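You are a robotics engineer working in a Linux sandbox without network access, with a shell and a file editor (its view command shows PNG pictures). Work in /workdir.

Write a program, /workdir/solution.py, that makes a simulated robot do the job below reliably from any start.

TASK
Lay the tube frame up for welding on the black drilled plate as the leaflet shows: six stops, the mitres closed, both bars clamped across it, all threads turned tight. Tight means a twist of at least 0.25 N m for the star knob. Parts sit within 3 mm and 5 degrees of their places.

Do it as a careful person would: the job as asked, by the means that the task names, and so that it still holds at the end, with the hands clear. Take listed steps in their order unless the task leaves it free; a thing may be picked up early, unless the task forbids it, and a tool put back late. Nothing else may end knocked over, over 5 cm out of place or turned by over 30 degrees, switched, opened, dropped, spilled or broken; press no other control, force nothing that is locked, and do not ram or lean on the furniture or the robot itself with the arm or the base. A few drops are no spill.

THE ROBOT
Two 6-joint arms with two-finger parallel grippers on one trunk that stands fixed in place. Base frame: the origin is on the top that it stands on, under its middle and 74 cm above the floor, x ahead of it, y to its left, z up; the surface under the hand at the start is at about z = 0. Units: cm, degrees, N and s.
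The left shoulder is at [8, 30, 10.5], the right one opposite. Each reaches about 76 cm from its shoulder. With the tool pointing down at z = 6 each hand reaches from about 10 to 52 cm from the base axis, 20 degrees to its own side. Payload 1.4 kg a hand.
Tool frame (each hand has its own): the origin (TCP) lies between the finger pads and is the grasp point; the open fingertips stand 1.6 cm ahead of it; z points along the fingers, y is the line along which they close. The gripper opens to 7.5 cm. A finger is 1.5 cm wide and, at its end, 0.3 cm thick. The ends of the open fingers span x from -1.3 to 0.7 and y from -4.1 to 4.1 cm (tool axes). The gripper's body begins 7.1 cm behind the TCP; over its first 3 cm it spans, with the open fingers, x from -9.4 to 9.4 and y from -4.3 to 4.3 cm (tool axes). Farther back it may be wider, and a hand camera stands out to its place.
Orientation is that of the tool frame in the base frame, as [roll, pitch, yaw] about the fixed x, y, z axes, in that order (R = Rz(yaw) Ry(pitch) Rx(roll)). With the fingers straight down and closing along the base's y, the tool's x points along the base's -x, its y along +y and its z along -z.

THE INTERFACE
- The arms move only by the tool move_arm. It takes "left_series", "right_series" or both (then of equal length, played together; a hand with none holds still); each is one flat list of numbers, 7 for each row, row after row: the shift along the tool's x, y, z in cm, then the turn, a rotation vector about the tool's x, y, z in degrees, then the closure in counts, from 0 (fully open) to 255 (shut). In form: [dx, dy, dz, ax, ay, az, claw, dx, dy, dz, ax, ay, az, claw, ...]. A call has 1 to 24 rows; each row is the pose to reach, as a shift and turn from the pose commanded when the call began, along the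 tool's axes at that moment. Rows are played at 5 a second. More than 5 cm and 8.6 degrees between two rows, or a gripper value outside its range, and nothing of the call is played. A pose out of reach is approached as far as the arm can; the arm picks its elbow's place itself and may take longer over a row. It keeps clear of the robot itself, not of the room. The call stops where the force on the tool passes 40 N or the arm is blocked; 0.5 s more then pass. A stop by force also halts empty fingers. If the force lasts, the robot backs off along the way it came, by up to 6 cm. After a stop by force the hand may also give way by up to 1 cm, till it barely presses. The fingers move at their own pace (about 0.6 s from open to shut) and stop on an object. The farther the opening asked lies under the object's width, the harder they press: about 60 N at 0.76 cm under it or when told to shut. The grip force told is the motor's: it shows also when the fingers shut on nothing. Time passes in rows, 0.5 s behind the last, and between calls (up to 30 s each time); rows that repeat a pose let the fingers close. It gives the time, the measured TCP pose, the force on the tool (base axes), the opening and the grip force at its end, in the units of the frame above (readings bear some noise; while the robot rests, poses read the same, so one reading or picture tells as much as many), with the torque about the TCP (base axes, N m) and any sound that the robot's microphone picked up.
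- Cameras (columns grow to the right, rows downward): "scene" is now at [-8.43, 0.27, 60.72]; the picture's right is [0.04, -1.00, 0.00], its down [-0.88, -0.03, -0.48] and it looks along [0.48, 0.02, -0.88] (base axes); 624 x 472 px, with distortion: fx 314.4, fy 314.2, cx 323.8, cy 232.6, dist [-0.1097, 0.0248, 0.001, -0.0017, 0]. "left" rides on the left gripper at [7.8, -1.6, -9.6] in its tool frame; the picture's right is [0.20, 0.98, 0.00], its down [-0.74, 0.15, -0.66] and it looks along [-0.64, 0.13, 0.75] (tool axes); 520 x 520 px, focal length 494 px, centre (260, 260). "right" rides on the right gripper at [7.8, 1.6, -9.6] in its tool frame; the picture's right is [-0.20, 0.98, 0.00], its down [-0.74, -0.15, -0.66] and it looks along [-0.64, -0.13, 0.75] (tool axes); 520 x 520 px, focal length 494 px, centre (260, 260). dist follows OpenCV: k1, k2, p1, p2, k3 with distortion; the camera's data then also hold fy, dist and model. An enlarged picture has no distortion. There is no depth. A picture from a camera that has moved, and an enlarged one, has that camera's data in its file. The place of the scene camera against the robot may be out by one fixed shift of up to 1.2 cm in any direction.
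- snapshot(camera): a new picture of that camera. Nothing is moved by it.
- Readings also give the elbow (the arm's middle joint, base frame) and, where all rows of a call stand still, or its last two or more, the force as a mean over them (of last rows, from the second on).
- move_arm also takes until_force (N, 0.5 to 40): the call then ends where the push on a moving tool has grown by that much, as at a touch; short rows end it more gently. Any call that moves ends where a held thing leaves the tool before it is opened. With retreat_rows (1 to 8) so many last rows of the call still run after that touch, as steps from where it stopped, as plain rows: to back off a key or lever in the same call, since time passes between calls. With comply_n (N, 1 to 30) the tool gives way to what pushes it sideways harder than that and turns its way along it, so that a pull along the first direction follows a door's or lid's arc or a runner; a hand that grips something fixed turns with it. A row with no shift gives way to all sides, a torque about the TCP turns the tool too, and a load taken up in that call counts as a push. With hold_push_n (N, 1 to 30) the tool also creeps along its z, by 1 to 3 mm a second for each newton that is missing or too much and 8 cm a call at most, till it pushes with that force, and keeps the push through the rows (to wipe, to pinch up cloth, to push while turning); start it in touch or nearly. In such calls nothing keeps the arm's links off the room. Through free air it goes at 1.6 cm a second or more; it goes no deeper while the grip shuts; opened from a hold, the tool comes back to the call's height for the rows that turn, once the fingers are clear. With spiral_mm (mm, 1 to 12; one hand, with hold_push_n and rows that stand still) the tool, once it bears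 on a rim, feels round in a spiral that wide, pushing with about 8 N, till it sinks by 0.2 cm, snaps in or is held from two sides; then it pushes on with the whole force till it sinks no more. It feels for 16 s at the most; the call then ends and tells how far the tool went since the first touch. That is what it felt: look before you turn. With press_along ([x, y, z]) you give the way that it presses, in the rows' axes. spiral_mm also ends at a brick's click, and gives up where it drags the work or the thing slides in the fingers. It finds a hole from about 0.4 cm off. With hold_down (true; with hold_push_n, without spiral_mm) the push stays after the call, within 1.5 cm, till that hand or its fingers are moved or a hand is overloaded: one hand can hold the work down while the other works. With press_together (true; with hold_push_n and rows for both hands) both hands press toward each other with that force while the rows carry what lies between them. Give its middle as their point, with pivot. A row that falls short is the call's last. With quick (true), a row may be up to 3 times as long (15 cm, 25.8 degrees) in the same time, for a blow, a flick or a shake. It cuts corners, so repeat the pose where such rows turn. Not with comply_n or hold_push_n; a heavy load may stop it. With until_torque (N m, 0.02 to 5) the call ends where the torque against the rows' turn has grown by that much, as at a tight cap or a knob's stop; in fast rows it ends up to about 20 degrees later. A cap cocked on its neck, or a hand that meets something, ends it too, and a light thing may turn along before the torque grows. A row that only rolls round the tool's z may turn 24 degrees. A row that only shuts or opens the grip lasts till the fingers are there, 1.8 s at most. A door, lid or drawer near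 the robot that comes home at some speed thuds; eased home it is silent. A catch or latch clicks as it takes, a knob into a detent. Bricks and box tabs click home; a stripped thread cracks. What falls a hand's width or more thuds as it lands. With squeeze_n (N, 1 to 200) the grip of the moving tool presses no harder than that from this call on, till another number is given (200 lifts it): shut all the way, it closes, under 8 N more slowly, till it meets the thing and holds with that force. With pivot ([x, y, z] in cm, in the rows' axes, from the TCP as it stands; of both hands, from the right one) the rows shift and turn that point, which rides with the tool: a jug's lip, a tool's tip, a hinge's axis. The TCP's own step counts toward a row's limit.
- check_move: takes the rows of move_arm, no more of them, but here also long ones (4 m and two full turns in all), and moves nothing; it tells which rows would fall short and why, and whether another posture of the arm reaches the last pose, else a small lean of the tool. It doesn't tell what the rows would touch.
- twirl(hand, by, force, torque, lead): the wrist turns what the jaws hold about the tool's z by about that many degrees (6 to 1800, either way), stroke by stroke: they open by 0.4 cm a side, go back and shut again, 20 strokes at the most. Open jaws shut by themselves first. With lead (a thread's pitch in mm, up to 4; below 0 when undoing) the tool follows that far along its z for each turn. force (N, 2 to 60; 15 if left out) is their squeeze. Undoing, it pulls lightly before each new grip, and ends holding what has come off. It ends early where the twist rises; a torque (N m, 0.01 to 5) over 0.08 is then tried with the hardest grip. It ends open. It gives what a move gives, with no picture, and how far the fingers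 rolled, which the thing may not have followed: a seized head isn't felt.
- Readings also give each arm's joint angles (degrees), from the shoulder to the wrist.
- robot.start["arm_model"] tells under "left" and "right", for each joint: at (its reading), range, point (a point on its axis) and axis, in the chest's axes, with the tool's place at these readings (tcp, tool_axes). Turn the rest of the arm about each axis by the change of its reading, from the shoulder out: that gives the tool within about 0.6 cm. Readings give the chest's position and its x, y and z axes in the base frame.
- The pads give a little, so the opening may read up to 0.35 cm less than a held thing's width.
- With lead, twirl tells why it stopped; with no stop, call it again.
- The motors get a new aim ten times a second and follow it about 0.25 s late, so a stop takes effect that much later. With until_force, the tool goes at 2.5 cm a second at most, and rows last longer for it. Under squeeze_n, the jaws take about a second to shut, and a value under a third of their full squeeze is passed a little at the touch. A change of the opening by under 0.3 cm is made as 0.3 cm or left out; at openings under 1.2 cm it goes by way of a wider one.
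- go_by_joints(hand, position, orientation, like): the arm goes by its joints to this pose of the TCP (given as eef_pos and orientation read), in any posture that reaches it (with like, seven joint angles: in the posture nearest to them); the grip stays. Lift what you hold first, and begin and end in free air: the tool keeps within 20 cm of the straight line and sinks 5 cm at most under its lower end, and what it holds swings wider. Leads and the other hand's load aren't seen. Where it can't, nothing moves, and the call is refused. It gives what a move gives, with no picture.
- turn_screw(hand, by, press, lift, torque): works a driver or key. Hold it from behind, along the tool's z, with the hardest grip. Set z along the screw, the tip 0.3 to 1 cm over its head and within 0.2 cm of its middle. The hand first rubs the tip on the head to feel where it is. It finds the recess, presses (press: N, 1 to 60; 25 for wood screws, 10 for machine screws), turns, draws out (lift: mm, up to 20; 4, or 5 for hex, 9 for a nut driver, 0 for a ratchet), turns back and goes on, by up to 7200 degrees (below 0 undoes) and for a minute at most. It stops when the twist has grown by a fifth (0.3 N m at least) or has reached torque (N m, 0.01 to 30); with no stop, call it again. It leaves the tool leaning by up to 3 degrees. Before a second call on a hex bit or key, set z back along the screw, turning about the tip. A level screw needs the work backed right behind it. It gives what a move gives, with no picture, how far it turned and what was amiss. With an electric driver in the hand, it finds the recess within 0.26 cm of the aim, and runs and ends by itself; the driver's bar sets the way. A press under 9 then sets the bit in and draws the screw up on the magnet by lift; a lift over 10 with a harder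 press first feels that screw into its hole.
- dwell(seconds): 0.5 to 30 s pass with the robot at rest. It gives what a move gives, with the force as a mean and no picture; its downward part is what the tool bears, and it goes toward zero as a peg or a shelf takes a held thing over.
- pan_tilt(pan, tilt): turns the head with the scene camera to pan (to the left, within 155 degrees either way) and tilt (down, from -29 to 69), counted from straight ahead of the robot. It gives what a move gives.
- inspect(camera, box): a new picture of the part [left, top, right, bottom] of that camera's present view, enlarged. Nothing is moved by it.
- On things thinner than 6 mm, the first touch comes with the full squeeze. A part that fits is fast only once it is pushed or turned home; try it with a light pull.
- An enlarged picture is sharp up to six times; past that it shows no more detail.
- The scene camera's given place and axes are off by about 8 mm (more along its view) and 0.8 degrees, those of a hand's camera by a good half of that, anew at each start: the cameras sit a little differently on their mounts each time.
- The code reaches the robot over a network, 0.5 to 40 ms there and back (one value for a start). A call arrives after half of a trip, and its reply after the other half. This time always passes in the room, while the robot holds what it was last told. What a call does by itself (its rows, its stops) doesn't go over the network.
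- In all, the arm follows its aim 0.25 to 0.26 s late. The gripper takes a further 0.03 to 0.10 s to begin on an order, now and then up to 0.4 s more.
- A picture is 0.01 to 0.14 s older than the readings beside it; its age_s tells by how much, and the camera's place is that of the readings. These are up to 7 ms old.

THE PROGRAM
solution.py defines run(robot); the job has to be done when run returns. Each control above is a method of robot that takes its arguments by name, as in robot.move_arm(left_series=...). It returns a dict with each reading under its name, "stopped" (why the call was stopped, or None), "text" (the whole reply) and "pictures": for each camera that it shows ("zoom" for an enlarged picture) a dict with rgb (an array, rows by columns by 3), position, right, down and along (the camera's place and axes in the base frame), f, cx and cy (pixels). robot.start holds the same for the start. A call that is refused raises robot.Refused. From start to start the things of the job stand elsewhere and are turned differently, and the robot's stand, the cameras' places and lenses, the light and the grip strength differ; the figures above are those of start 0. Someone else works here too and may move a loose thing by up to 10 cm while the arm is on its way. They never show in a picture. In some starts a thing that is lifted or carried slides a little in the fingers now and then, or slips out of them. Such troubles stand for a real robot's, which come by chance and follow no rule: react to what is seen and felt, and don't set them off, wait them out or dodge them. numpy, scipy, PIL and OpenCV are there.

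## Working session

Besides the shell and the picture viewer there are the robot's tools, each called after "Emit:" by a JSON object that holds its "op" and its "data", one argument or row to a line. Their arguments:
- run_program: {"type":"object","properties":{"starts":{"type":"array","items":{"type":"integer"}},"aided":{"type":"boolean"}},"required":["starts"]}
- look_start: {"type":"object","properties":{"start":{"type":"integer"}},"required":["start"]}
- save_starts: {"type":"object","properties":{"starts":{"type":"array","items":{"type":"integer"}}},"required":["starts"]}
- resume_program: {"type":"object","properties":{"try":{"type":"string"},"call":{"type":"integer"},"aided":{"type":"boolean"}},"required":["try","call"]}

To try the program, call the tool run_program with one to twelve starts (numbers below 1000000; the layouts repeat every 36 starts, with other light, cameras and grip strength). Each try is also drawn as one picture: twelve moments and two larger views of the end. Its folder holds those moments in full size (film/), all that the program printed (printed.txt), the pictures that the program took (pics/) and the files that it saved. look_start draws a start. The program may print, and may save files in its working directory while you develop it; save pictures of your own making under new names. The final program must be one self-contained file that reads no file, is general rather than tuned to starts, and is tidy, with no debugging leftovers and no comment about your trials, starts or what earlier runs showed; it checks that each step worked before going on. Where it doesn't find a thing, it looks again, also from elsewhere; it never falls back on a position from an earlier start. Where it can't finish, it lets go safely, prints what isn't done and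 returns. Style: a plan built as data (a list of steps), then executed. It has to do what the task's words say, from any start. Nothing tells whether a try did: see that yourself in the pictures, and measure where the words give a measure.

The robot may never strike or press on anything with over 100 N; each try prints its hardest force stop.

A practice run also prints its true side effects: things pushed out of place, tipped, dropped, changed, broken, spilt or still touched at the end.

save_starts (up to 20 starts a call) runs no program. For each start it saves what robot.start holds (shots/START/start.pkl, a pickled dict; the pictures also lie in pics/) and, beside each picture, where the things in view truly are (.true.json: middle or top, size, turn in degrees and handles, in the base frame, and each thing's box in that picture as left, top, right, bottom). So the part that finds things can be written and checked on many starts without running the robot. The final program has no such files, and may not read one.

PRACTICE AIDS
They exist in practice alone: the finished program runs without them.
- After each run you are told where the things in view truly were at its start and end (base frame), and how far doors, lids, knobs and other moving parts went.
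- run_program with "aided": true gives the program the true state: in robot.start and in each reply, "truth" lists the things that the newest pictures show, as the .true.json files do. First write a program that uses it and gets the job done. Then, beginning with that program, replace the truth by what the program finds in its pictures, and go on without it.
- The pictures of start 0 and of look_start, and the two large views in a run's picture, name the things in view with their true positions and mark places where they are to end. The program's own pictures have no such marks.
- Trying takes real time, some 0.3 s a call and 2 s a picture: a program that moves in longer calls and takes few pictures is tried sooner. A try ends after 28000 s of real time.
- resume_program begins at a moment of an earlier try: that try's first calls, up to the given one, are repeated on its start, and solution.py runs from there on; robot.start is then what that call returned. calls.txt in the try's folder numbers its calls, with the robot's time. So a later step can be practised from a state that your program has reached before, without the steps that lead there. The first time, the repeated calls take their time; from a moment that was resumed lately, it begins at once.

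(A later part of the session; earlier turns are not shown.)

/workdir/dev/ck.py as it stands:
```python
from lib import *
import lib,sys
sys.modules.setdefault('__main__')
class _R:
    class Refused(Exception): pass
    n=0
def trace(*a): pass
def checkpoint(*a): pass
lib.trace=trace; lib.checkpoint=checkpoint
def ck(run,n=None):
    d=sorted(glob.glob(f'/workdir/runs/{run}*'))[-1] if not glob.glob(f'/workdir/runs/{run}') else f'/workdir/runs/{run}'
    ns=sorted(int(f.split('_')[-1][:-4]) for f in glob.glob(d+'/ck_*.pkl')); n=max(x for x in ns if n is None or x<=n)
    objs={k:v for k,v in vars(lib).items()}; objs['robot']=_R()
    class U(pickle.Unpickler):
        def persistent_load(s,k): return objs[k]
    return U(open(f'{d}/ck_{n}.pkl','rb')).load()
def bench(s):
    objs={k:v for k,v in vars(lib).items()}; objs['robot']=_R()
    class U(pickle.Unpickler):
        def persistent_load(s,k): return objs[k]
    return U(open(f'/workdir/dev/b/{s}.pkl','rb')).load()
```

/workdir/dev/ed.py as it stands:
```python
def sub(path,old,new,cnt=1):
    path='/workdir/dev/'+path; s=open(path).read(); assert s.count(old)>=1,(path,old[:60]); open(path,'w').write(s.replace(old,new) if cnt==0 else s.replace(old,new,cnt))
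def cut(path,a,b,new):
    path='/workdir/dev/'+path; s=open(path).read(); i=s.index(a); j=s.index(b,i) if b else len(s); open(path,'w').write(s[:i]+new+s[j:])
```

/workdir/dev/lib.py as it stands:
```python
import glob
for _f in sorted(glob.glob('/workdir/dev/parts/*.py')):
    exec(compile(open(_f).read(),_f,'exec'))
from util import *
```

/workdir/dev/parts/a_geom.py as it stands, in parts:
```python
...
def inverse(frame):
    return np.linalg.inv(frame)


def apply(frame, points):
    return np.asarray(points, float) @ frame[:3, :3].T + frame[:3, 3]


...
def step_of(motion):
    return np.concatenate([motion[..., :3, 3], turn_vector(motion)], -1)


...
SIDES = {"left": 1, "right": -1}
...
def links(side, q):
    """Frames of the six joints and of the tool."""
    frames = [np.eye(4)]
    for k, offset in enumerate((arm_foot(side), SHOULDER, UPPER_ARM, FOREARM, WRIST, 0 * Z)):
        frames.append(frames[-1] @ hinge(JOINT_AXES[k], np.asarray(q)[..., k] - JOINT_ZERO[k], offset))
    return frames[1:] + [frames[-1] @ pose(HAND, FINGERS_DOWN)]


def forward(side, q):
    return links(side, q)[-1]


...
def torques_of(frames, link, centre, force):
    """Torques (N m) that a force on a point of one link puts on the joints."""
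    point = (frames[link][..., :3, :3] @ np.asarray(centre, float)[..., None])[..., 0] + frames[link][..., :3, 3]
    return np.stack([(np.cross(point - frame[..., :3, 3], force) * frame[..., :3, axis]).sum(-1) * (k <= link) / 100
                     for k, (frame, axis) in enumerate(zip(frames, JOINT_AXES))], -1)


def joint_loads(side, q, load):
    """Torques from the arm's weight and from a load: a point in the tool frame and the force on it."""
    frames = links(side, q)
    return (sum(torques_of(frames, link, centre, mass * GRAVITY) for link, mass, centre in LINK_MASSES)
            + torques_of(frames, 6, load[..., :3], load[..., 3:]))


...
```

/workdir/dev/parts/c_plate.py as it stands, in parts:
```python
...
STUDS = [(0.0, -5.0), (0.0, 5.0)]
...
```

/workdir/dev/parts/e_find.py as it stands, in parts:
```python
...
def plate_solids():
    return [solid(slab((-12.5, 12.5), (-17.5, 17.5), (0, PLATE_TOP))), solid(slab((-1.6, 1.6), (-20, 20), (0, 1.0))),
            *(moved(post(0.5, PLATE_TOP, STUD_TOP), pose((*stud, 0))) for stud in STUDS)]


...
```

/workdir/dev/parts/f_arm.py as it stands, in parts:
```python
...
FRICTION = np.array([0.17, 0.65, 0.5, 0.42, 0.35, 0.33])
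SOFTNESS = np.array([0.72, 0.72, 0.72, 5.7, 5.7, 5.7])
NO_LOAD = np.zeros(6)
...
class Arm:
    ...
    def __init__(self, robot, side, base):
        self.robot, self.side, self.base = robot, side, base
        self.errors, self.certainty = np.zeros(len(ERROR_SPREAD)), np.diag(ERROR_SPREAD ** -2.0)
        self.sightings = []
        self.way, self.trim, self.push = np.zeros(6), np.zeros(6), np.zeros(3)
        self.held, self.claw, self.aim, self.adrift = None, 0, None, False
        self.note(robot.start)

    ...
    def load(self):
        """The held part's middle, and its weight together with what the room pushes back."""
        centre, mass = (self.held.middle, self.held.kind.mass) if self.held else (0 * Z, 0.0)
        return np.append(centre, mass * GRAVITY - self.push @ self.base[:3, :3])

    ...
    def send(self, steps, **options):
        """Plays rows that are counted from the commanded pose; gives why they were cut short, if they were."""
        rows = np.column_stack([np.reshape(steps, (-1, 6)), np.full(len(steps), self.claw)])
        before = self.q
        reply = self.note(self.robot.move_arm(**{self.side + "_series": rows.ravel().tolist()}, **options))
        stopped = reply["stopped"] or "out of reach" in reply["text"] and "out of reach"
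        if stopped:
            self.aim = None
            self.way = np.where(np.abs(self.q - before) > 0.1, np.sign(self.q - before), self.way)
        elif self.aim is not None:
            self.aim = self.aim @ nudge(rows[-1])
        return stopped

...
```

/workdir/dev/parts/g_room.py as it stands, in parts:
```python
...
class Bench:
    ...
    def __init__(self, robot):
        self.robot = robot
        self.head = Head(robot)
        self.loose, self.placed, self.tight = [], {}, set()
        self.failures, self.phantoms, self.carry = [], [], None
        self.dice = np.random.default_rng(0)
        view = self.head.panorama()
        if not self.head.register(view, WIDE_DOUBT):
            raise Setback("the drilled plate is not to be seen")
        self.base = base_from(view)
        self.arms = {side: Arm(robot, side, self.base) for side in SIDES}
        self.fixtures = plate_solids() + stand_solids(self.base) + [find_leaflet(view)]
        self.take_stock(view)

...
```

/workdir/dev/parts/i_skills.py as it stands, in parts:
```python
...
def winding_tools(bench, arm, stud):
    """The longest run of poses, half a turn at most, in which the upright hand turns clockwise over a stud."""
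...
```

View /tmp/m.png

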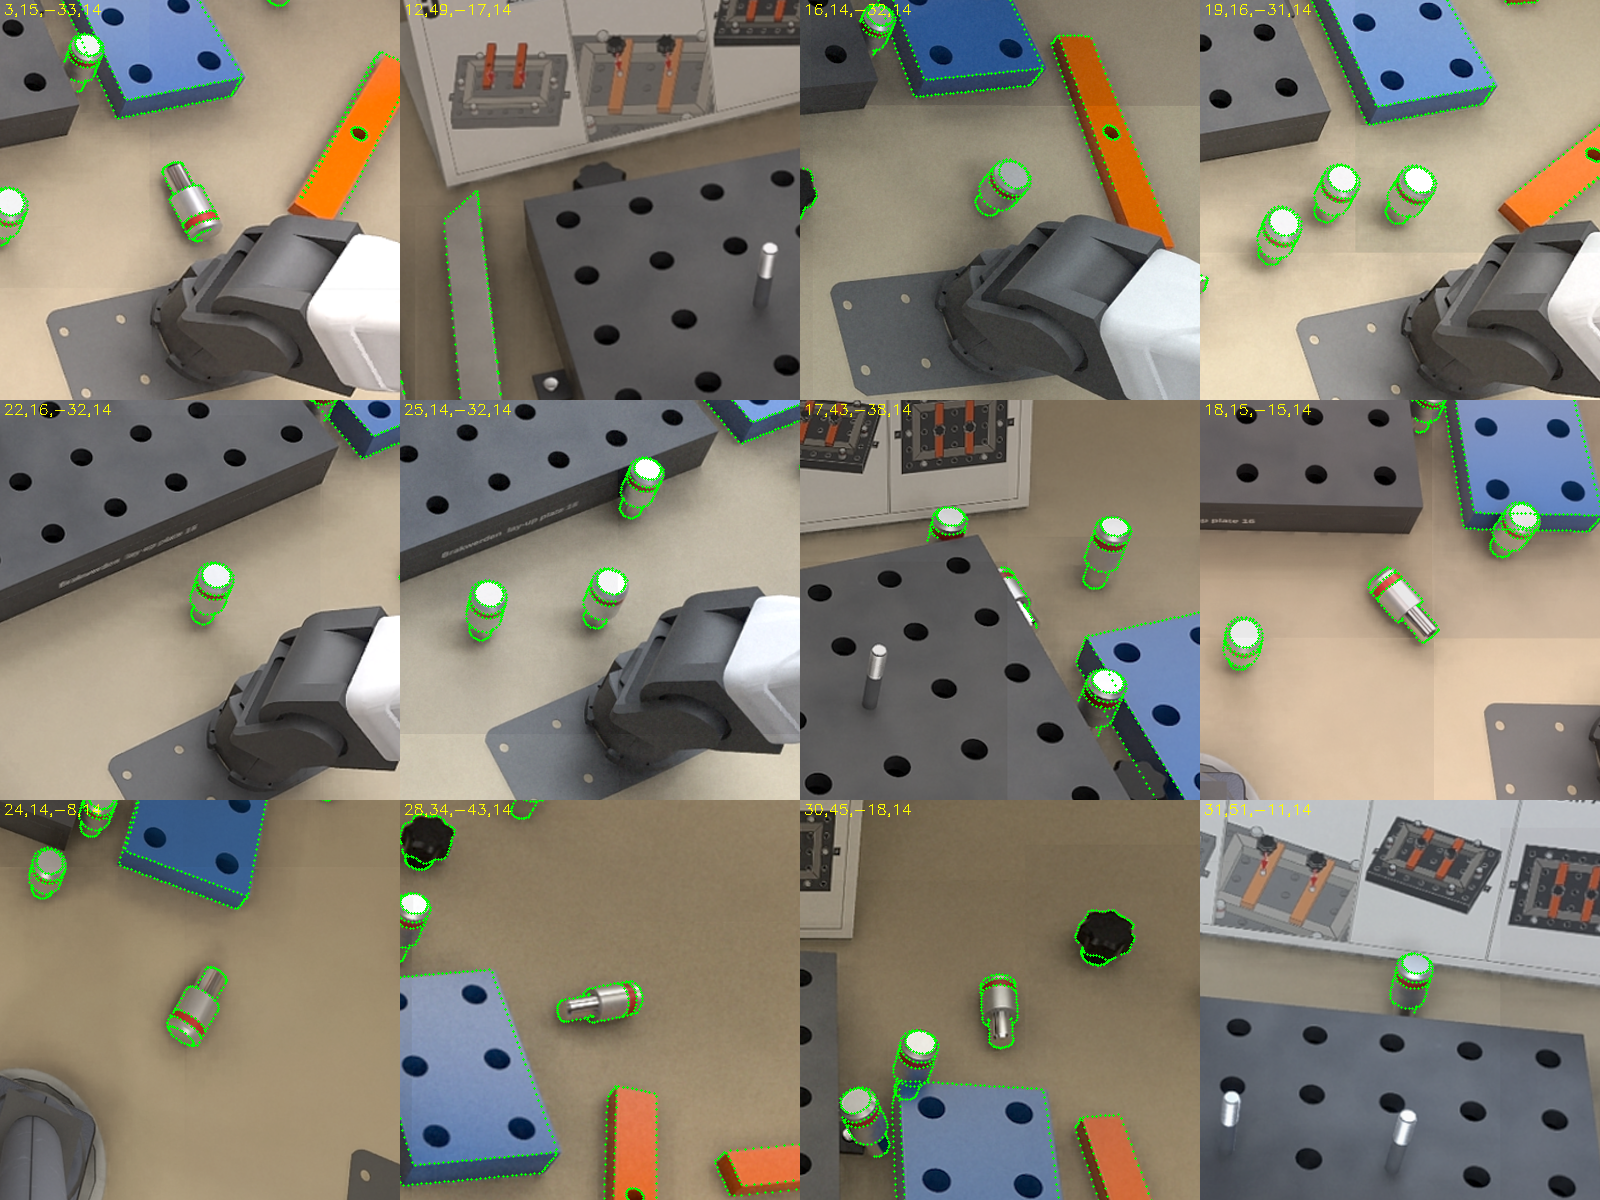

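```bash
cd /workdir/dev; cat > lag.py <<'E'
from lib import *
np.set_printoptions(precision=2,suppress=True,linewidth=170)
for r in sys.argv[1:]:
    L=pickle.load(open(f'/workdir/runs/{r}/lags.pkl','rb'))
    for j,side in enumerate(SIDES):
        E=[e for e in L if e['side']==side and e['by'][0]=='swing']
        q=np.array([e['q'] for e in E]); o=np.array([e['orders'][-1] for e in E]); w=np.array([e['way'] for e in E]); q0=np.array([e['q0'] for e in E])
        sag=np.array([SOFTNESS*torques_of(links(side,e['q']),6,e['load'][:3],e['load'][3:]) for e in E])
        g=np.array([joint_loads(side,e['q'],NO_LOAD) for e in E])
        res=q-o-sag; out=[]
        for k in range(6):
            m=np.abs(q[:,k]-q0[:,k])>3
            A=np.c_[np.ones(len(q)),-w[:,k],q[:,k]/100,g[:,k]][m]
            c=np.linalg.lstsq(np.vstack([A,np.eye(4)*0.1]),np.r_[res[m,k],np.zeros(4)],rcond=None)[0]
            out.append(f'{c} {np.median(np.abs(res[m,k]-A@c)):.2f}')
        print(r[4:],side[0],len(E),' '.join(out))
E
python3 lag.py 034_start28 034_start30 034_start17 034_start18 034_start24 034_start31
```

```text
Traceback (most recent call last):
  File "/workdir/dev/lag.py", line 3, in <module>
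    for r in sys.argv[1:]:
             ^^^
NameError: name 'sys' is not defined. Did you forget to import 'sys'?
```

```bash
cd /workdir/dev; sed -i '1s/^/import sys\n/' lag.py; python3 lag.py 034_start28 034_start30 034_start17 034_start18 034_start24 034_start31
```

```text
start28 l 61 [-0.55  0.06  0.24  0.  ] 0.25 [ 1.09  0.45  2.39 -0.19] 0.38 [-1.24  0.28  0.27  0.23] 0.43 [-0.56  0.29  0.29  0.07] 0.28 [0.11 0.43 3.12 5.06] 0.35 [0.32 0.43 0.21 6.48] 0.34
start28 r 59 [-0.04  0.21  0.14  0.  ] 0.12 [ 0.48  0.54  2.   -0.1 ] 0.15 [-0.54  0.31  0.33  0.05] 0.37 [-0.07  0.14  0.05  0.13] 0.19 [ 0.02  0.23 -1.01 -0.35] 0.12 [-0.01  0.27 -0.03 -0.11] 0.13
start30 l 77 [ 0.04  0.17 -0.    0.  ] 0.12 [-0.38  0.39 -0.85  0.06] 0.22 [-0.67  0.36 -0.23  0.17] 0.31 [ 1.03  0.16 -1.27 -0.51] 0.23 [-0.14  0.15 -1.88 -1.38] 0.18 [-0.04  0.29 -0.04 -0.74] 0.16
start30 r 74 [-0.    0.14  0.    0.  ] 0.10 [-0.61  0.32 -0.08  0.09] 0.34 [-2.12  0.23  1.34  0.17] 0.63 [ 0.9   0.24 -1.41  0.18] 0.30 [-0.02  0.26 -0.43  0.33] 0.09 [-0.01  0.29 -0.05  0.31] 0.12
start17 l 51 [-0.    0.16  0.07  0.  ] 0.12 [ 0.04  0.34  0.57 -0.02] 0.25 [-0.85  0.09 -0.25  0.21] 0.36 [ 0.11  0.23 -0.2  -0.27] 0.25 [-0.03  0.15 -0.18  1.17] 0.10 [-0.09  0.23 -0.2  -0.63] 0.12
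start17 r 132 [-0.06  0.17 -0.1   0.  ] 0.15 [ 1.19  0.54  3.06 -0.21] 0.29 [-2.26  0.46 -0.29  0.46] 0.31 [-0.13  0.23  0.23 -0.19] 0.21 [ 0.04  0.25 -0.74 -0.4 ] 0.13 [ 0.08  0.18 -0.06  1.02] 0.15
start18 l 61 [0.03 0.24 0.07 0.  ] 0.13 [ 0.27  0.47  0.33 -0.05] 0.18 [ 0.17  0.28 -0.74  0.1 ] 0.35 [ 0.01  0.21  0.05 -0.2 ] 0.20 [-0.13  0.25 -1.44 -0.69] 0.17 [-0.01  0.28  0.01  0.11] 0.14
start18 r 59 [-0.02  0.17  0.1   0.  ] 0.08 [ 1.46  0.42  5.71 -0.27] 0.26 [-0.63  0.4   2.07 -0.25] 0.34 [ 1.12 -0.06 -2.2   0.98] 0.30 [ 0.03  0.21 -0.23  0.86] 0.09 [-0.08  0.2  -0.09 -0.72] 0.10
start24 l 86 [0.02 0.18 0.09 0.  ] 0.17 [ 0.36  0.51  0.8  -0.06] 0.25 [-1.38  0.47  0.36  0.21] 0.32 [-0.25  0.36  0.43 -0.08] 0.26 [-0.06  0.37 -0.08  0.26] 0.15 [-0.03  0.27 -0.14 -1.15] 0.19
start24 r 49 [-0.01  0.16 -0.    0.  ] 0.12 [ 0.15  0.6   1.03 -0.04] 0.29 [-1.89  0.58  1.4   0.14] 0.49 [ 1.36  0.12 -1.92 -0.12] 0.32 [ 0.05  0.32 -0.24  0.16] 0.09 [ 0.01  0.21 -0.08 -0.06] 0.18
start31 l 42 [-0.05  0.14  0.04  0.  ] 0.16 [ 1.54  0.3   3.31 -0.28] 0.27 [-1.8   0.26 -0.39  0.38] 0.33 [ 1.38 -0.01 -1.42 -0.78] 0.31 [-0.02  0.16 -1.78 -1.47] 0.09 [ 0.    0.24  0.03 -0.47] 0.18
start31 r 76 [0.02 0.2  0.05 0.  ] 0.15 [-0.47  0.55 -0.98  0.06] 0.24 [-0.45  0.39 -0.68  0.22] 0.33 [ 0.5   0.24 -0.7  -0.34] 0.24 [-0.01  0.3   0.5   0.94] 0.15 [-0.02  0.32  0.08 -0.38] 0.16
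```

```bash
cd /workdir/dev; python3 - <<'E'
from lib import *
np.set_printoptions(precision=2,suppress=True,linewidth=170)
L=pickle.load(open(f'/workdir/runs/034_start28/lags.pkl','rb'))
side='left'
for i,e in enumerate(L):
    if e['side']==side and e['by'][0]=='swing':
        o=e['orders'][-1]; print(i,e['q'].round(), e['q']-o+FRICTION*e['way'], step_of(inverse(forward(side,o-FRICTION*e['way']))@forward(side,e['q'])))
E
grep -n "TEXT" ../runs/034_start28/trace.txt | grep -v "stops so far: [0-9]'\]" | grep -v "every row" | cut -c1-330
```

```text
0 [ 75.  34.  44.  65.  -9. -57.] [ 0.22  0.58 -0.19 -0.9  -0.01 -0.34] [ 0.08  0.41  0.4  -0.52 -0.18  0.24]
1 [146.  41.  29.  59.  -0.   0.] [ 0.11  0.54 -0.61 -0.51 -0.13  0.05] [-0.25  0.06  0.26  0.05 -0.58 -0.12]
3 [-66.  32.  45.  82.   6. 104.] [-0.07 -1.27  1.31 -0.32 -0.02  0.21] [-0.03  0.21 -0.46  0.26  0.12 -0.17]
4 [  -9.    7.   84.   77.  -27. -100.] [ 0.14  0.13 -0.18 -0.27 -0.03 -0.23] [ 0.1   0.21 -0.05 -0.35  0.06  0.27]
5 [-78.  25.  62.  82.  29. -38.] [-0.11  0.18 -0.49  0.35 -0.29 -0.01] [-0.11 -0.04 -0.1   0.23 -0.2   0.12]
6 [-77.  33.  62.  82.  30. -38.] [ 0.06  0.2  -0.09 -0.06  0.18  0.18] [-0.01  0.05  0.1  -0.1   0.17 -0.21]
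7 [-58. -19. 117.  58.  14.  65.] [-0.26 -0.21  0.16 -0.18  0.14  0.15] [ 0.06 -0.05 -0.04  0.23 -0.15  0.03]
8 [ -29.   22.   70.   80.  -32. -110.] [ 0.05 -0.3   0.57 -0.09  0.21  0.28] [ 0.05 -0.24  0.02  0.2   0.15 -0.42]
9 [-27.  15.  79.  67. -24.  77.] [-0.08  0.02  0.24 -0.39  0.05  0.23] [-0.01 -0.04  0.13  0.07 -0.04 -0.1 ]
10 [-62. -32. 125.  56.  16. -18.] [-0.02 -0.32  0.12 -0.14  0.01  0.24] [-0.02  0.   -0.06 -0.11 -0.32 -0.32]
11 [-76.  37.  44.  82.  25. 113.] [ 0.05 -0.49  0.64  0.08 -0.21 -0.14] [-0.12  0.21 -0.09 -0.29  0.09  0.19]
12 [ -9.   7.  86.  84. -28. -53.] [-0.16 -0.39  0.31 -0.03  0.11  0.22] [ 0.04 -0.18 -0.02 -0.08  0.07 -0.03]
13 [146.  42.  25.  62.  -0.  -0.] [ 0.12  2.42 -5.41  1.59 -0.13 -0.07] [-0.9   0.09 -0.06  0.03 -1.41 -0.01]
23 [146.  42.  26.  62.   0.   0.] [ 0.11  2.19 -3.66  1.88 -0.02  0.13] [ 0.02  0.09  0.36 -0.07  0.42 -0.21]
45 [  7.  28.  44.  86.  -3. -86.] [ 0.04 -0.21  0.61  0.21 -0.42 -0.2 ] [-0.06 -0.28  0.12  0.64 -0.36  0.13]
46 [-75.  33.  65.  84.  -2. -93.] [-0.09 -0.33  0.59 -0.57  0.13 -0.11] [-0.02  0.03  0.02 -0.3   0.15  0.2 ]
47 [-75.  32.  71.  79.  -2. -93.] [-0.09 -0.1   0.82 -0.47  0.09 -0.11] [-0.03 -0.11  0.29  0.26  0.07  0.19]
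50 [-74.  25.  73.  82.  -1. -93.] [ 0.06  0.21  0.64 -0.11 -0.25 -0.14] [-0.03 -0.18  0.43  0.72 -0.29  0.07]
51 [-39.  19.  83.  81.  -1. -84.] [ 0.28  0.12  0.92 -0.63 -0.22 -0.16] [ 0.12 -0.08  0.48  0.43 -0.19 -0.13]
58 [146.  40.  29.  60.  -0.   0.] [ 0.17  0.29 -0.66 -0.47 -0.05  0.04] [-0.4   0.15  0.04 -0.08 -0.84 -0.15]
104 [ -3.  10. 101.  53.   6.  15.] [-0.88 -0.08  0.84 -0.72  0.44  0.38] [ 0.28 -0.39  0.25 -0.17 -0.09  0.46]
105 [-1. 16. 99. 49.  5. 14.] [-0.84  0.27  0.81 -0.5   0.28  0.37] [ 0.46 -0.43  0.4  -0.16  0.48  0.49]
110 [-56.  14.  75.  68. -13. -36.] [-0.87  0.21  1.06  1.22  0.03  0.27] [ 0.61 -1.04  0.54  1.8   1.91 -0.07]
111 [-56.  23.  75.  68. -13. -36.] [-0.87  1.39  0.54  1.15  0.55  0.19] [ 0.66 -0.74  1.09  1.62  2.76 -0.06]
126 [-57.  16.  80.  68. -11. -35.] [-0.42  0.52  0.37  0.01  0.08  0.48] [ 0.1  -0.31  0.49  0.59  0.76 -0.26]
127 [-21. -10. 123.  41.   6.   8.] [-1.29 -0.37  0.83 -0.37  0.51  0.73] [ 0.37 -0.53  0.06  0.07 -0.02  0.43]
128 [-20.  -1. 120.  34.   5.   7.] [-1.16  0.05  0.88 -0.28  0.64  0.54] [ 0.57 -0.48  0.22 -0.18  0.55  0.54]
133 [-39.  37.  42.  76. -25. -50.] [-0.74  0.95  2.78  0.49  0.61  0.56] [ 1.36 -1.13  1.8   2.99  2.81 -1.76]
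134 [-39.  45.  42.  76. -25. -50.] [-0.86  0.61  3.04  0.07  0.96  0.23] [ 1.21 -1.02  1.71  2.44  2.89 -1.06]
147 [146.  39.  28.  60.  -0.  -0.] [-0.   -0.88 -1.88 -0.08 -0.17 -0.17] [-1.5  -0.04 -1.39  0.17 -2.84  0.17]
156 [-55.  19.  78.  69. -13. -37.] [-1.    0.41  0.29 -0.08 -0.05  0.37] [-0.22 -0.59  0.51  0.74  0.48  0.43]
157 [-57.  24.  77.  65. -13. -35.] [-0.84  1.03 -0.15 -0.16 -0.03  0.29] [-0.24 -0.41  0.74  0.71  0.58  0.35]
167 [ 90.  35.  36.  49.  -6. -46.] [-0.43 -0.92  1.6  -1.27  0.34 -0.29] [-0.35 -0.11 -0.08 -0.38 -0.41  0.57]
168 [146.  41.  28.  61.  -0.  -0.] [-0.02  0.94 -1.49  0.89 -0.36 -0.17] [ 0.08 -0.11  0.17  0.38  0.33  0.18]
181 [-55.  22.  73.  79.  -8. -38.] [-0.86  0.38  0.28  0.22 -0.19  0.4 ] [-0.18 -0.58  0.39  0.82  0.6   0.33]
182 [-55.  24.  77.  74.  -7. -37.] [-0.54  0.45  0.55 -0.59 -0.02  0.61] [-0.16 -0.27  0.56  0.35  0.34 -0.14]
192 [ 64.  30.  29.  65.  14. -24.] [-0.2  -1.19  3.06 -2.23  0.08 -0.41] [-0.06 -0.18  0.25 -0.07 -0.37  0.43]
193 [146.  40.  30.  60.  -0.  -0.] [-0.04 -0.07  0.05 -0.31 -0.28 -0.27] [-0.14 -0.1  -0.01  0.31 -0.33  0.29]
204 [ 25.  29.  75.  60.  -6. -18.] [-0.62 -0.55  1.8  -0.28  0.24  0.02] [ 0.6  -0.57  0.31  0.25  1.    0.47]
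205 [ 24.  35.  71.  57.  -5. -17.] [-0.64 -0.58  1.67 -0.91  0.67  0.14] [ 0.3  -0.4   0.26 -0.39  0.37  0.45]
210 [-36.  19.  81.  67.  10.  30.] [-1.    0.8   1.04  0.02  0.    0.63] [ 0.93 -0.43  0.75 -0.63  1.56  0.64]
227 [-37. -22. 123.  45. -24.  -4.] [-1.02 -0.12  0.7  -0.93  0.56  0.83] [ 0.13 -0.26  0.35  0.    0.04  0.08]
228 [-43. -33. 139.  46. -28. -40.] [-1.96 -0.48  0.63 -0.48  0.72  1.53] [-0.05 -0.62  0.31  0.51  0.28  0.14]
229 [-43. -30. 144.  39. -29. -40.] [-1.5   0.75  0.47 -0.72  0.53  1.05] [ 0.12 -0.42  0.52  0.83  0.71 -0.13]
236 [-46. -39. 139.  40. -28. -39.] [-1.49 -0.46  0.42 -0.04  0.17  0.84] [-0.12 -0.66  0.18  0.92 -0.15  0.19]
237 [146.  41.  29.  60.  -0.  -0.] [ 0.06  0.64 -1.41  0.37 -0.46 -0.16] [-0.26 -0.06  0.    0.41 -0.4   0.12]
238 [-33. -55. 134.  48. -33. -51.] [-2.1  -0.64  0.6  -0.52  0.75  0.79] [-0.26 -0.52  0.22  0.75 -0.59  0.57]
239 [-32. -37. 147.  48. -33. -51.] [-1.51 -0.28  0.86 -0.25  0.56  1.22] [ 0.24 -0.59  0.36  0.83  0.65 -0.23]
240 [-35. -33. 146.  49. -49. -71.] [-1.66  0.17  0.79 -0.94  0.65  1.95] [ 0.18 -0.51  0.51  1.11  0.53 -0.93]
241 [-41. -31. 146.  39. -30. -42.] [-1.48  0.48  0.64 -0.84  0.6   1.02] [ 0.15 -0.4   0.49  0.65  0.62 -0.01]
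248 [-69.   8.  74.  70.   1.  19.] [-0.93  0.76  1.78  0.56 -0.16  0.61] [ 1.34 -0.32  1.03 -0.38  3.11  0.28]
249 [-69.  53.  31.  80.  35.  60.] [-0.82  0.25  2.86 -0.26 -1.48  0.6 ] [ 2.08 -0.13  0.55 -0.73  2.42  1.72]
284 [-111.  -46.   81.   83.   61.   93.] [-1.59  0.66  0.15  1.12  0.4   2.33] [ 0.66  0.01  0.17 -0.33  1.   -0.29]
285 [-123.  -21.  124.   77.   37.  103.] [-0.71  1.48  0.36 -0.23 -1.52  0.65] [ 1.    0.09  0.2  -1.14  1.33  0.91]
286 [-122.  -13.  129.   77.   38.  102.] [-0.08  1.6  -0.23 -0.3  -1.15 -0.41] [ 0.58 -0.1   0.13 -1.    0.94  1.14]
290 [-128.  -29.  116.   79.   40.  109.] [-0.17  0.4  -0.23 -0.32 -0.93 -0.64] [ 0.4  -0.09 -0.09 -0.1   0.99  0.66]
291 [ 22. -22.  54.  70.  12.  19.] [-3.83  0.62 -0.66  0.43  4.03  0.09] [ 0.1  -0.37  0.12 -0.34  0.14  0.78]
292 [146.  40.  31.  59.  -1.  -0.] [ 0.05 -0.3   0.54 -1.47 -0.65 -0.22] [-0.48 -0.12  0.05  0.61 -1.22  0.19]
330 [-38.  14.  85.  68.  10.  32.] [-0.85 -0.49  1.56 -0.34 -0.26  0.4 ] [ 0.83 -0.28  0.2   0.08  0.72  0.54]
331 [-35.  19.  85.  63.  10.  30.] [-0.83 -0.19  1.42 -0.71  0.08  0.58] [ 0.64 -0.35  0.35 -0.08  0.38  0.3 ]
344 [146.  42.  27.  60.  -1.  -0.] [-0.05  1.55 -2.92  0.27 -0.46 -0.05] [-0.61 -0.18  0.21  0.5  -1.1   0.09]
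97:[204] TEXT move_arm ['stopped in row 6 (right hand): the held thing left the tool; the commanded pose is now the measured one']
```

```bash
cd /workdir/dev; python3 - <<'E'
from ed import *
sub('parts/f_arm.py','''            self.aim = None
            self.way = np.where''','''            self.aim = None
            self.other.aim = None if reply["stopped"] else self.other.aim
            self.way = np.where''')
sub('parts/f_arm.py',"self.held, self.claw, self.aim, self.adrift = None, 0, None, False","self.held, self.claw, self.aim, self.adrift, self.other = None, 0, None, False, None")
sub('parts/g_room.py','''        self.fixtures = plate_solids()''','''        self.arms["left"].other, self.arms["right"].other = self.arms["right"], self.arms["left"]
        self.fixtures = plate_solids()''')
E
grep -n "KNOB\b" parts/d_shapes.py; sed -n 1,110p parts/d_shapes.py; cat > wind.py <<'E'
import sys
from ck import *
np.set_printoptions(precision=2,suppress=True,linewidth=170)
for s in (17,18,24,25,28,30,31):
    b=ck(f'034_start{s}'); print(s,[a.errors[6:12] for a in b.arms.values()])
for s in range(36):
    b=bench(s); out=[]
    for stud in STUDS:
        r=[]
        for e in (0,-3):
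            for a in b.arms.values(): a.errors[9]=e
            r.append(max(len(winding_tools(b,a,stud)) for a in b.arms.values()))
        out.append((apply(inverse(b.base),np.append(stud,0))[:2].round().tolist(),r))
    print(s,out)
E
OMP_NUM_THREADS=1 python3 wind.py
```

```text
107:KNOB = Kind("star knob", knob_outlines(), ((0, 1), (2, 4)), 0.03, black_likeness, coloured=(5,))
110:KIT = {PIN: 6, LONG_TUBE: 2, SHORT_TUBE: 2, BAR: 2, KNOB: 2}


# ---------------------------------------------------------------- the parts
# A part's frame has its origin under its middle; tubes and bars run along x, a tube's long side faces -y.


class Kind:
    """A shape made of outlines stacked along z, with the colour that gives it away."""

    def __init__(self, name, outlines, tiers, mass, likeness, coloured, marked=()):
        self.name, self.mass, self.likeness = name, mass, likeness
        outlines = np.array(outlines, float)
        self.size = np.ptp(outlines, axis=(0, 1))
        self.middle = Z * self.size[2] / 2
        self.oblong = self.size[0] > 1.3 * self.size[1]
        self.tiers = [solid(outlines[first:last + 1]) for first, last in tiers]
        following = np.roll(outlines, -1, 1)
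        faces = unit(np.cross(following[:-1] - outlines[:-1], outlines[1:] - outlines[:-1]))
        faces = np.concatenate([[0 * faces[0] - Z], faces, [0 * faces[0] + Z]])
        edges, paint = [], []
        for level, corner in np.ndindex(outlines.shape[:2]):
            start = outlines[level, corner]
            lines = [(following[level, corner], faces[level, corner], faces[level + 1, corner], level in marked)]
            if level + 1 < len(outlines):
                lines.append((outlines[level + 1, corner], faces[level + 1, corner - 1], faces[level + 1, corner], False))
            for end, one, other, always in lines:
                count = int(np.clip(round(norm(end - start) / 0.3), 1, 32))
                edges += [[*start + (end - start) * (k + 0.5) / count, *unit(end - start), *one, *other, always]
                          for k in range(count)]
            if level + 1 in coloured:
                other = outlines[level + 1, corner] if level + 1 < len(outlines) else start * (0.95, 0, 1)
                along = following[level, corner] - start
                count = max(1, round(norm(along) / 0.8))
                paint += [[*(start + other) / 2 + along * (k + 0.5) / count, *faces[level + 1, corner]] for k in range(count)]
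        self.edges, self.paint = np.array(edges), np.array(paint)
        self.skin = self.edges[np.unique((self.edges[:, :3] / 0.8).round(), axis=0, return_index=True)[1], :3]

    def outline(self, eye):
        """Points and directions of the edges that show from the eye, in the part's frame."""
        sight = unit(eye - self.edges[:, :3])
        one, other = ((sight * self.edges[:, k:k + 3]).sum(1) for k in (6, 9))
        shown = (one * other < 0) | (self.edges[:, 12] > 0) & (np.maximum(one, other) > 0.05)
        edges = self.edges[shown & (np.abs((sight * self.edges[:, 3:6]).sum(1)) < 0.97)]
        edges = edges[~screened(self.tiers, edges[:, :3], eye, -0.08)]
        return edges[:, :3], edges[:, 3:6]

    def painted(self, eye):
        """Points of the telling colour that face the eye."""
        return self.paint[(unit(eye - self.paint[:, :3]) * self.paint[:, 3:]).sum(1) > 0.25, :3]


def tints(colours, table):
    """Logarithms of red over green, green over blue and brightness, each against the table's."""
    red, green, blue = np.moveaxis(np.log((colours + 4) / (table + 4)), -1, 0)
    return red - green, green - blue, (red + green + blue) / 3


def red_likeness(colours, table):
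    warm, yellow, _ = tints(colours, table)
    return ramp(warm, 0.15, 0.55) * ramp(yellow - 0.4 * warm, 0.1, -0.1)


def orange_likeness(colours, table):
    warm, yellow, _ = tints(colours, table)
    return ramp(warm, 0.1, 0.25) * ramp(yellow - 0.1 * warm, -0.2, -0.05)


def black_likeness(colours, table):
    warm, yellow, light = tints(colours, table)
    return ramp(light, -0.35, -0.8) * ramp(np.abs(warm + yellow + 0.3), 0.6, 0.35)


def steel_likeness(colours, table):
    warm, yellow, light = tints(colours, table)
    grey = ramp(warm + yellow, -0.04, -0.13) * ramp(warm + yellow, -0.7, -0.55) * ramp(light, -0.85, -0.6)
    return np.maximum(grey, ramp(reduce(np.minimum, np.moveaxis(colours, -1, 0)), 215, 235))


def blue_likeness(colours, table):
    warm, yellow, _ = tints(colours, table)
    return ramp(warm + yellow, -0.55, -0.75)


def tube_outlines(length):
    half = length / 2
    return [[(-half, -1.25, z), (half, -1.25, z), (half - 2.5, 1.25, z), (2.5 - half, 1.25, z)] for z in (0, 2.5)]


def box_outlines(length, width, height):
    return [[(x * length / 2, y * width / 2, z) for x, y in ((-1, -1), (1, -1), (1, 1), (-1, 1))] for z in (0, height)]


def knob_outlines():
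    lobes = np.cos(7 * np.arange(56) * 2 * np.pi / 56)[:, None]
    return [ring(radius, z, 56) * (1 + depth * lobes * (1, 1, 0))
            for radius, depth, z in ((1.05, 0, 0), (1.05, 0, 1.5), (1.84, 0.085, 1.55), (1.84, 0.085, 2.75), (1.6, 0.085, 3))]


PIN_SHANK = 2.2
PIN_PROFILE = ((0.66, 0), (0.78, 0.12), (0.78, 2.18), (1.2, 2.2), (1.2, 4.2), (1.2, 4.8), (1.2, 5.15), (0.95, 5.4))
PIN = Kind("stop pin", [ring(radius, z, 28) for radius, z in PIN_PROFILE], ((0, 2), (3, 7)), 0.14,
           red_likeness, coloured=(5,), marked=(4, 5, 7))
LONG_TUBE = Kind("long tube", tube_outlines(27.4), ((0, 1),), 0.37, steel_likeness, (2,), (1,))
SHORT_TUBE = Kind("short tube", tube_outlines(17.4), ((0, 1),), 0.22, steel_likeness, (2,), (1,))
BAR = Kind("clamp bar", box_outlines(16.8, 2.6, 1.4), ((0, 1),), 0.2, orange_likeness, (2,), (1,))
BLOCK = Kind("blue block", box_outlines(15, 9.4, 2.7), ((0, 1),), 0, blue_likeness, (2,), (1,))
KNOB = Kind("star knob", knob_outlines(), ((0, 1), (2, 4)), 0.03, black_likeness, coloured=(5,))
BAR_HOLE = ring(0.55, 1.4, 24)
BAR.edges = np.vstack([BAR.edges, np.hstack([BAR_HOLE, unit(np.cross(Z, BAR_HOLE)), np.tile([*Z, *Z, 1], (24, 1))])])
KIT = {PIN: 6, LONG_TUBE: 2, SHORT_TUBE: 2, BAR: 2, KNOB: 2}
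17 [array([-0.  , -0.18, -1.13, -1.53, -0.7 ,  2.56]), array([-0.  , -0.02, -0.13, -0.11,  2.72, -1.96])]
18 [array([-0.  ,  0.73, -0.14,  0.41,  1.19,  1.8 ]), array([-0.  , -0.38,  0.05,  4.16,  0.19, -0.42])]
24 [array([ 0.  , -0.11,  0.14, -2.93,  0.39,  2.13]), array([ 0.  , -0.08, -0.08,  2.8 , -0.83, -4.3 ])]
25 [array([ 0.  ,  0.33, -0.27,  2.78, -0.1 , -1.91]), array([ 0.  ,  0.4 ,  0.2 ,  1.25, -0.01, -1.05])]
28 [array([-0.  , -0.14,  0.28, -2.58,  0.99,  3.4 ]), array([-0.  ,  0.44, -0.65, -0.42,  1.1 , -1.45])]
30 [array([ 0.  ,  0.27, -0.4 , -3.47,  0.5 ,  3.2 ]), array([ 0.  , -0.16, -0.19,  3.13, -0.17,  2.84])]
31 [array([-0.  , -0.29, -0.58, -2.53, -0.08, -0.44]), array([-0.  ,  0.06,  0.01,  1.15,  1.17, -2.02])]
0 [([29.0, 1.0], [25, 25]), ([29.0, 11.0], [25, 25])]
1 [([36.0, 6.0], [25, 12]), ([35.0, 16.0], [25, 25])]
2 [([34.0, -4.0], [15, 9]), ([34.0, 6.0], [25, 25])]
3 [([36.0, -14.0], [25, 25]), ([36.0, -4.0], [13, 8])]
4 [([35.0, -4.0], [14, 9]), ([35.0, 6.0], [25, 14])]
5 [([34.0, -14.0], [25, 25]), ([34.0, -4.0], [25, 10])]
6 [([35.0, -4.0], [13, 8]), ([35.0, 6.0], [25, 11])]
7 [([34.0, 6.0], [25, 14]), ([34.0, 16.0], [25, 25])]
8 [([35.0, -5.0], [25, 11]), ([35.0, 5.0], [25, 11])]
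9 [([35.0, -13.0], [25, 25]), ([35.0, -3.0], [12, 8])]
10 [([35.0, 6.0], [25, 15]), ([35.0, 16.0], [25, 25])]
11 [([34.0, -34.0], [25, 25]), ([34.0, -24.0], [25, 25])]
12 [([35.0, -34.0], [25, 25]), ([35.0, -24.0], [25, 25])]
13 [([36.0, -34.0], [25, 25]), ([35.0, -24.0], [25, 25])]
14 [([35.0, -3.0], [12, 7]), ([35.0, 7.0], [25, 25])]
15 [([34.0, 17.0], [25, 25]), ([34.0, 27.0], [25, 25])]
16 [([35.0, -13.0], [25, 25]), ([35.0, -3.0], [10, 7])]
17 [([35.0, -25.0], [25, 25]), ([35.0, -15.0], [25, 25])]
18 [([34.0, -4.0], [25, 12]), ([34.0, 6.0], [25, 25])]
19 [([35.0, -16.0], [25, 25]), ([35.0, -6.0], [25, 11])]
20 [([29.0, -9.0], [25, 25]), ([29.0, 1.0], [25, 14])]
21 [([35.0, -25.0], [25, 25]), ([35.0, -15.0], [25, 25])]
22 [([34.0, -35.0], [25, 25]), ([34.0, -25.0], [25, 25])]
23 [([29.0, 10.0], [25, 25]), ([29.0, 20.0], [25, 25])]
24 [([34.0, 17.0], [25, 25]), ([34.0, 27.0], [25, 25])]
25 [([34.0, -34.0], [25, 25]), ([34.0, -24.0], [25, 25])]
26 [([34.0, 6.0], [25, 25]), ([34.0, 16.0], [25, 25])]
27 [([34.0, -23.0], [25, 25]), ([34.0, -13.0], [25, 25])]
28 [([34.0, -10.0], [25, 25]), ([35.0, 0.0], [7, 4])]
29 [([35.0, -14.0], [25, 25]), ([35.0, -4.0], [15, 9])]
30 [([34.0, 6.0], [25, 25]), ([33.0, 16.0], [25, 25])]
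31 [([35.0, -10.0], [25, 25]), ([35.0, 0.0], [7, 4])]
32 [([30.0, 1.0], [25, 13]), ([30.0, 11.0], [25, 25])]
33 [([34.0, -4.0], [25, 10]), ([34.0, 6.0], [25, 25])]
34 [([35.0, -34.0], [25, 25]), ([35.0, -24.0], [25, 25])]
35 [([34.0, 6.0], [25, 17]), ([34.0, 16.0], [25, 25])]
```

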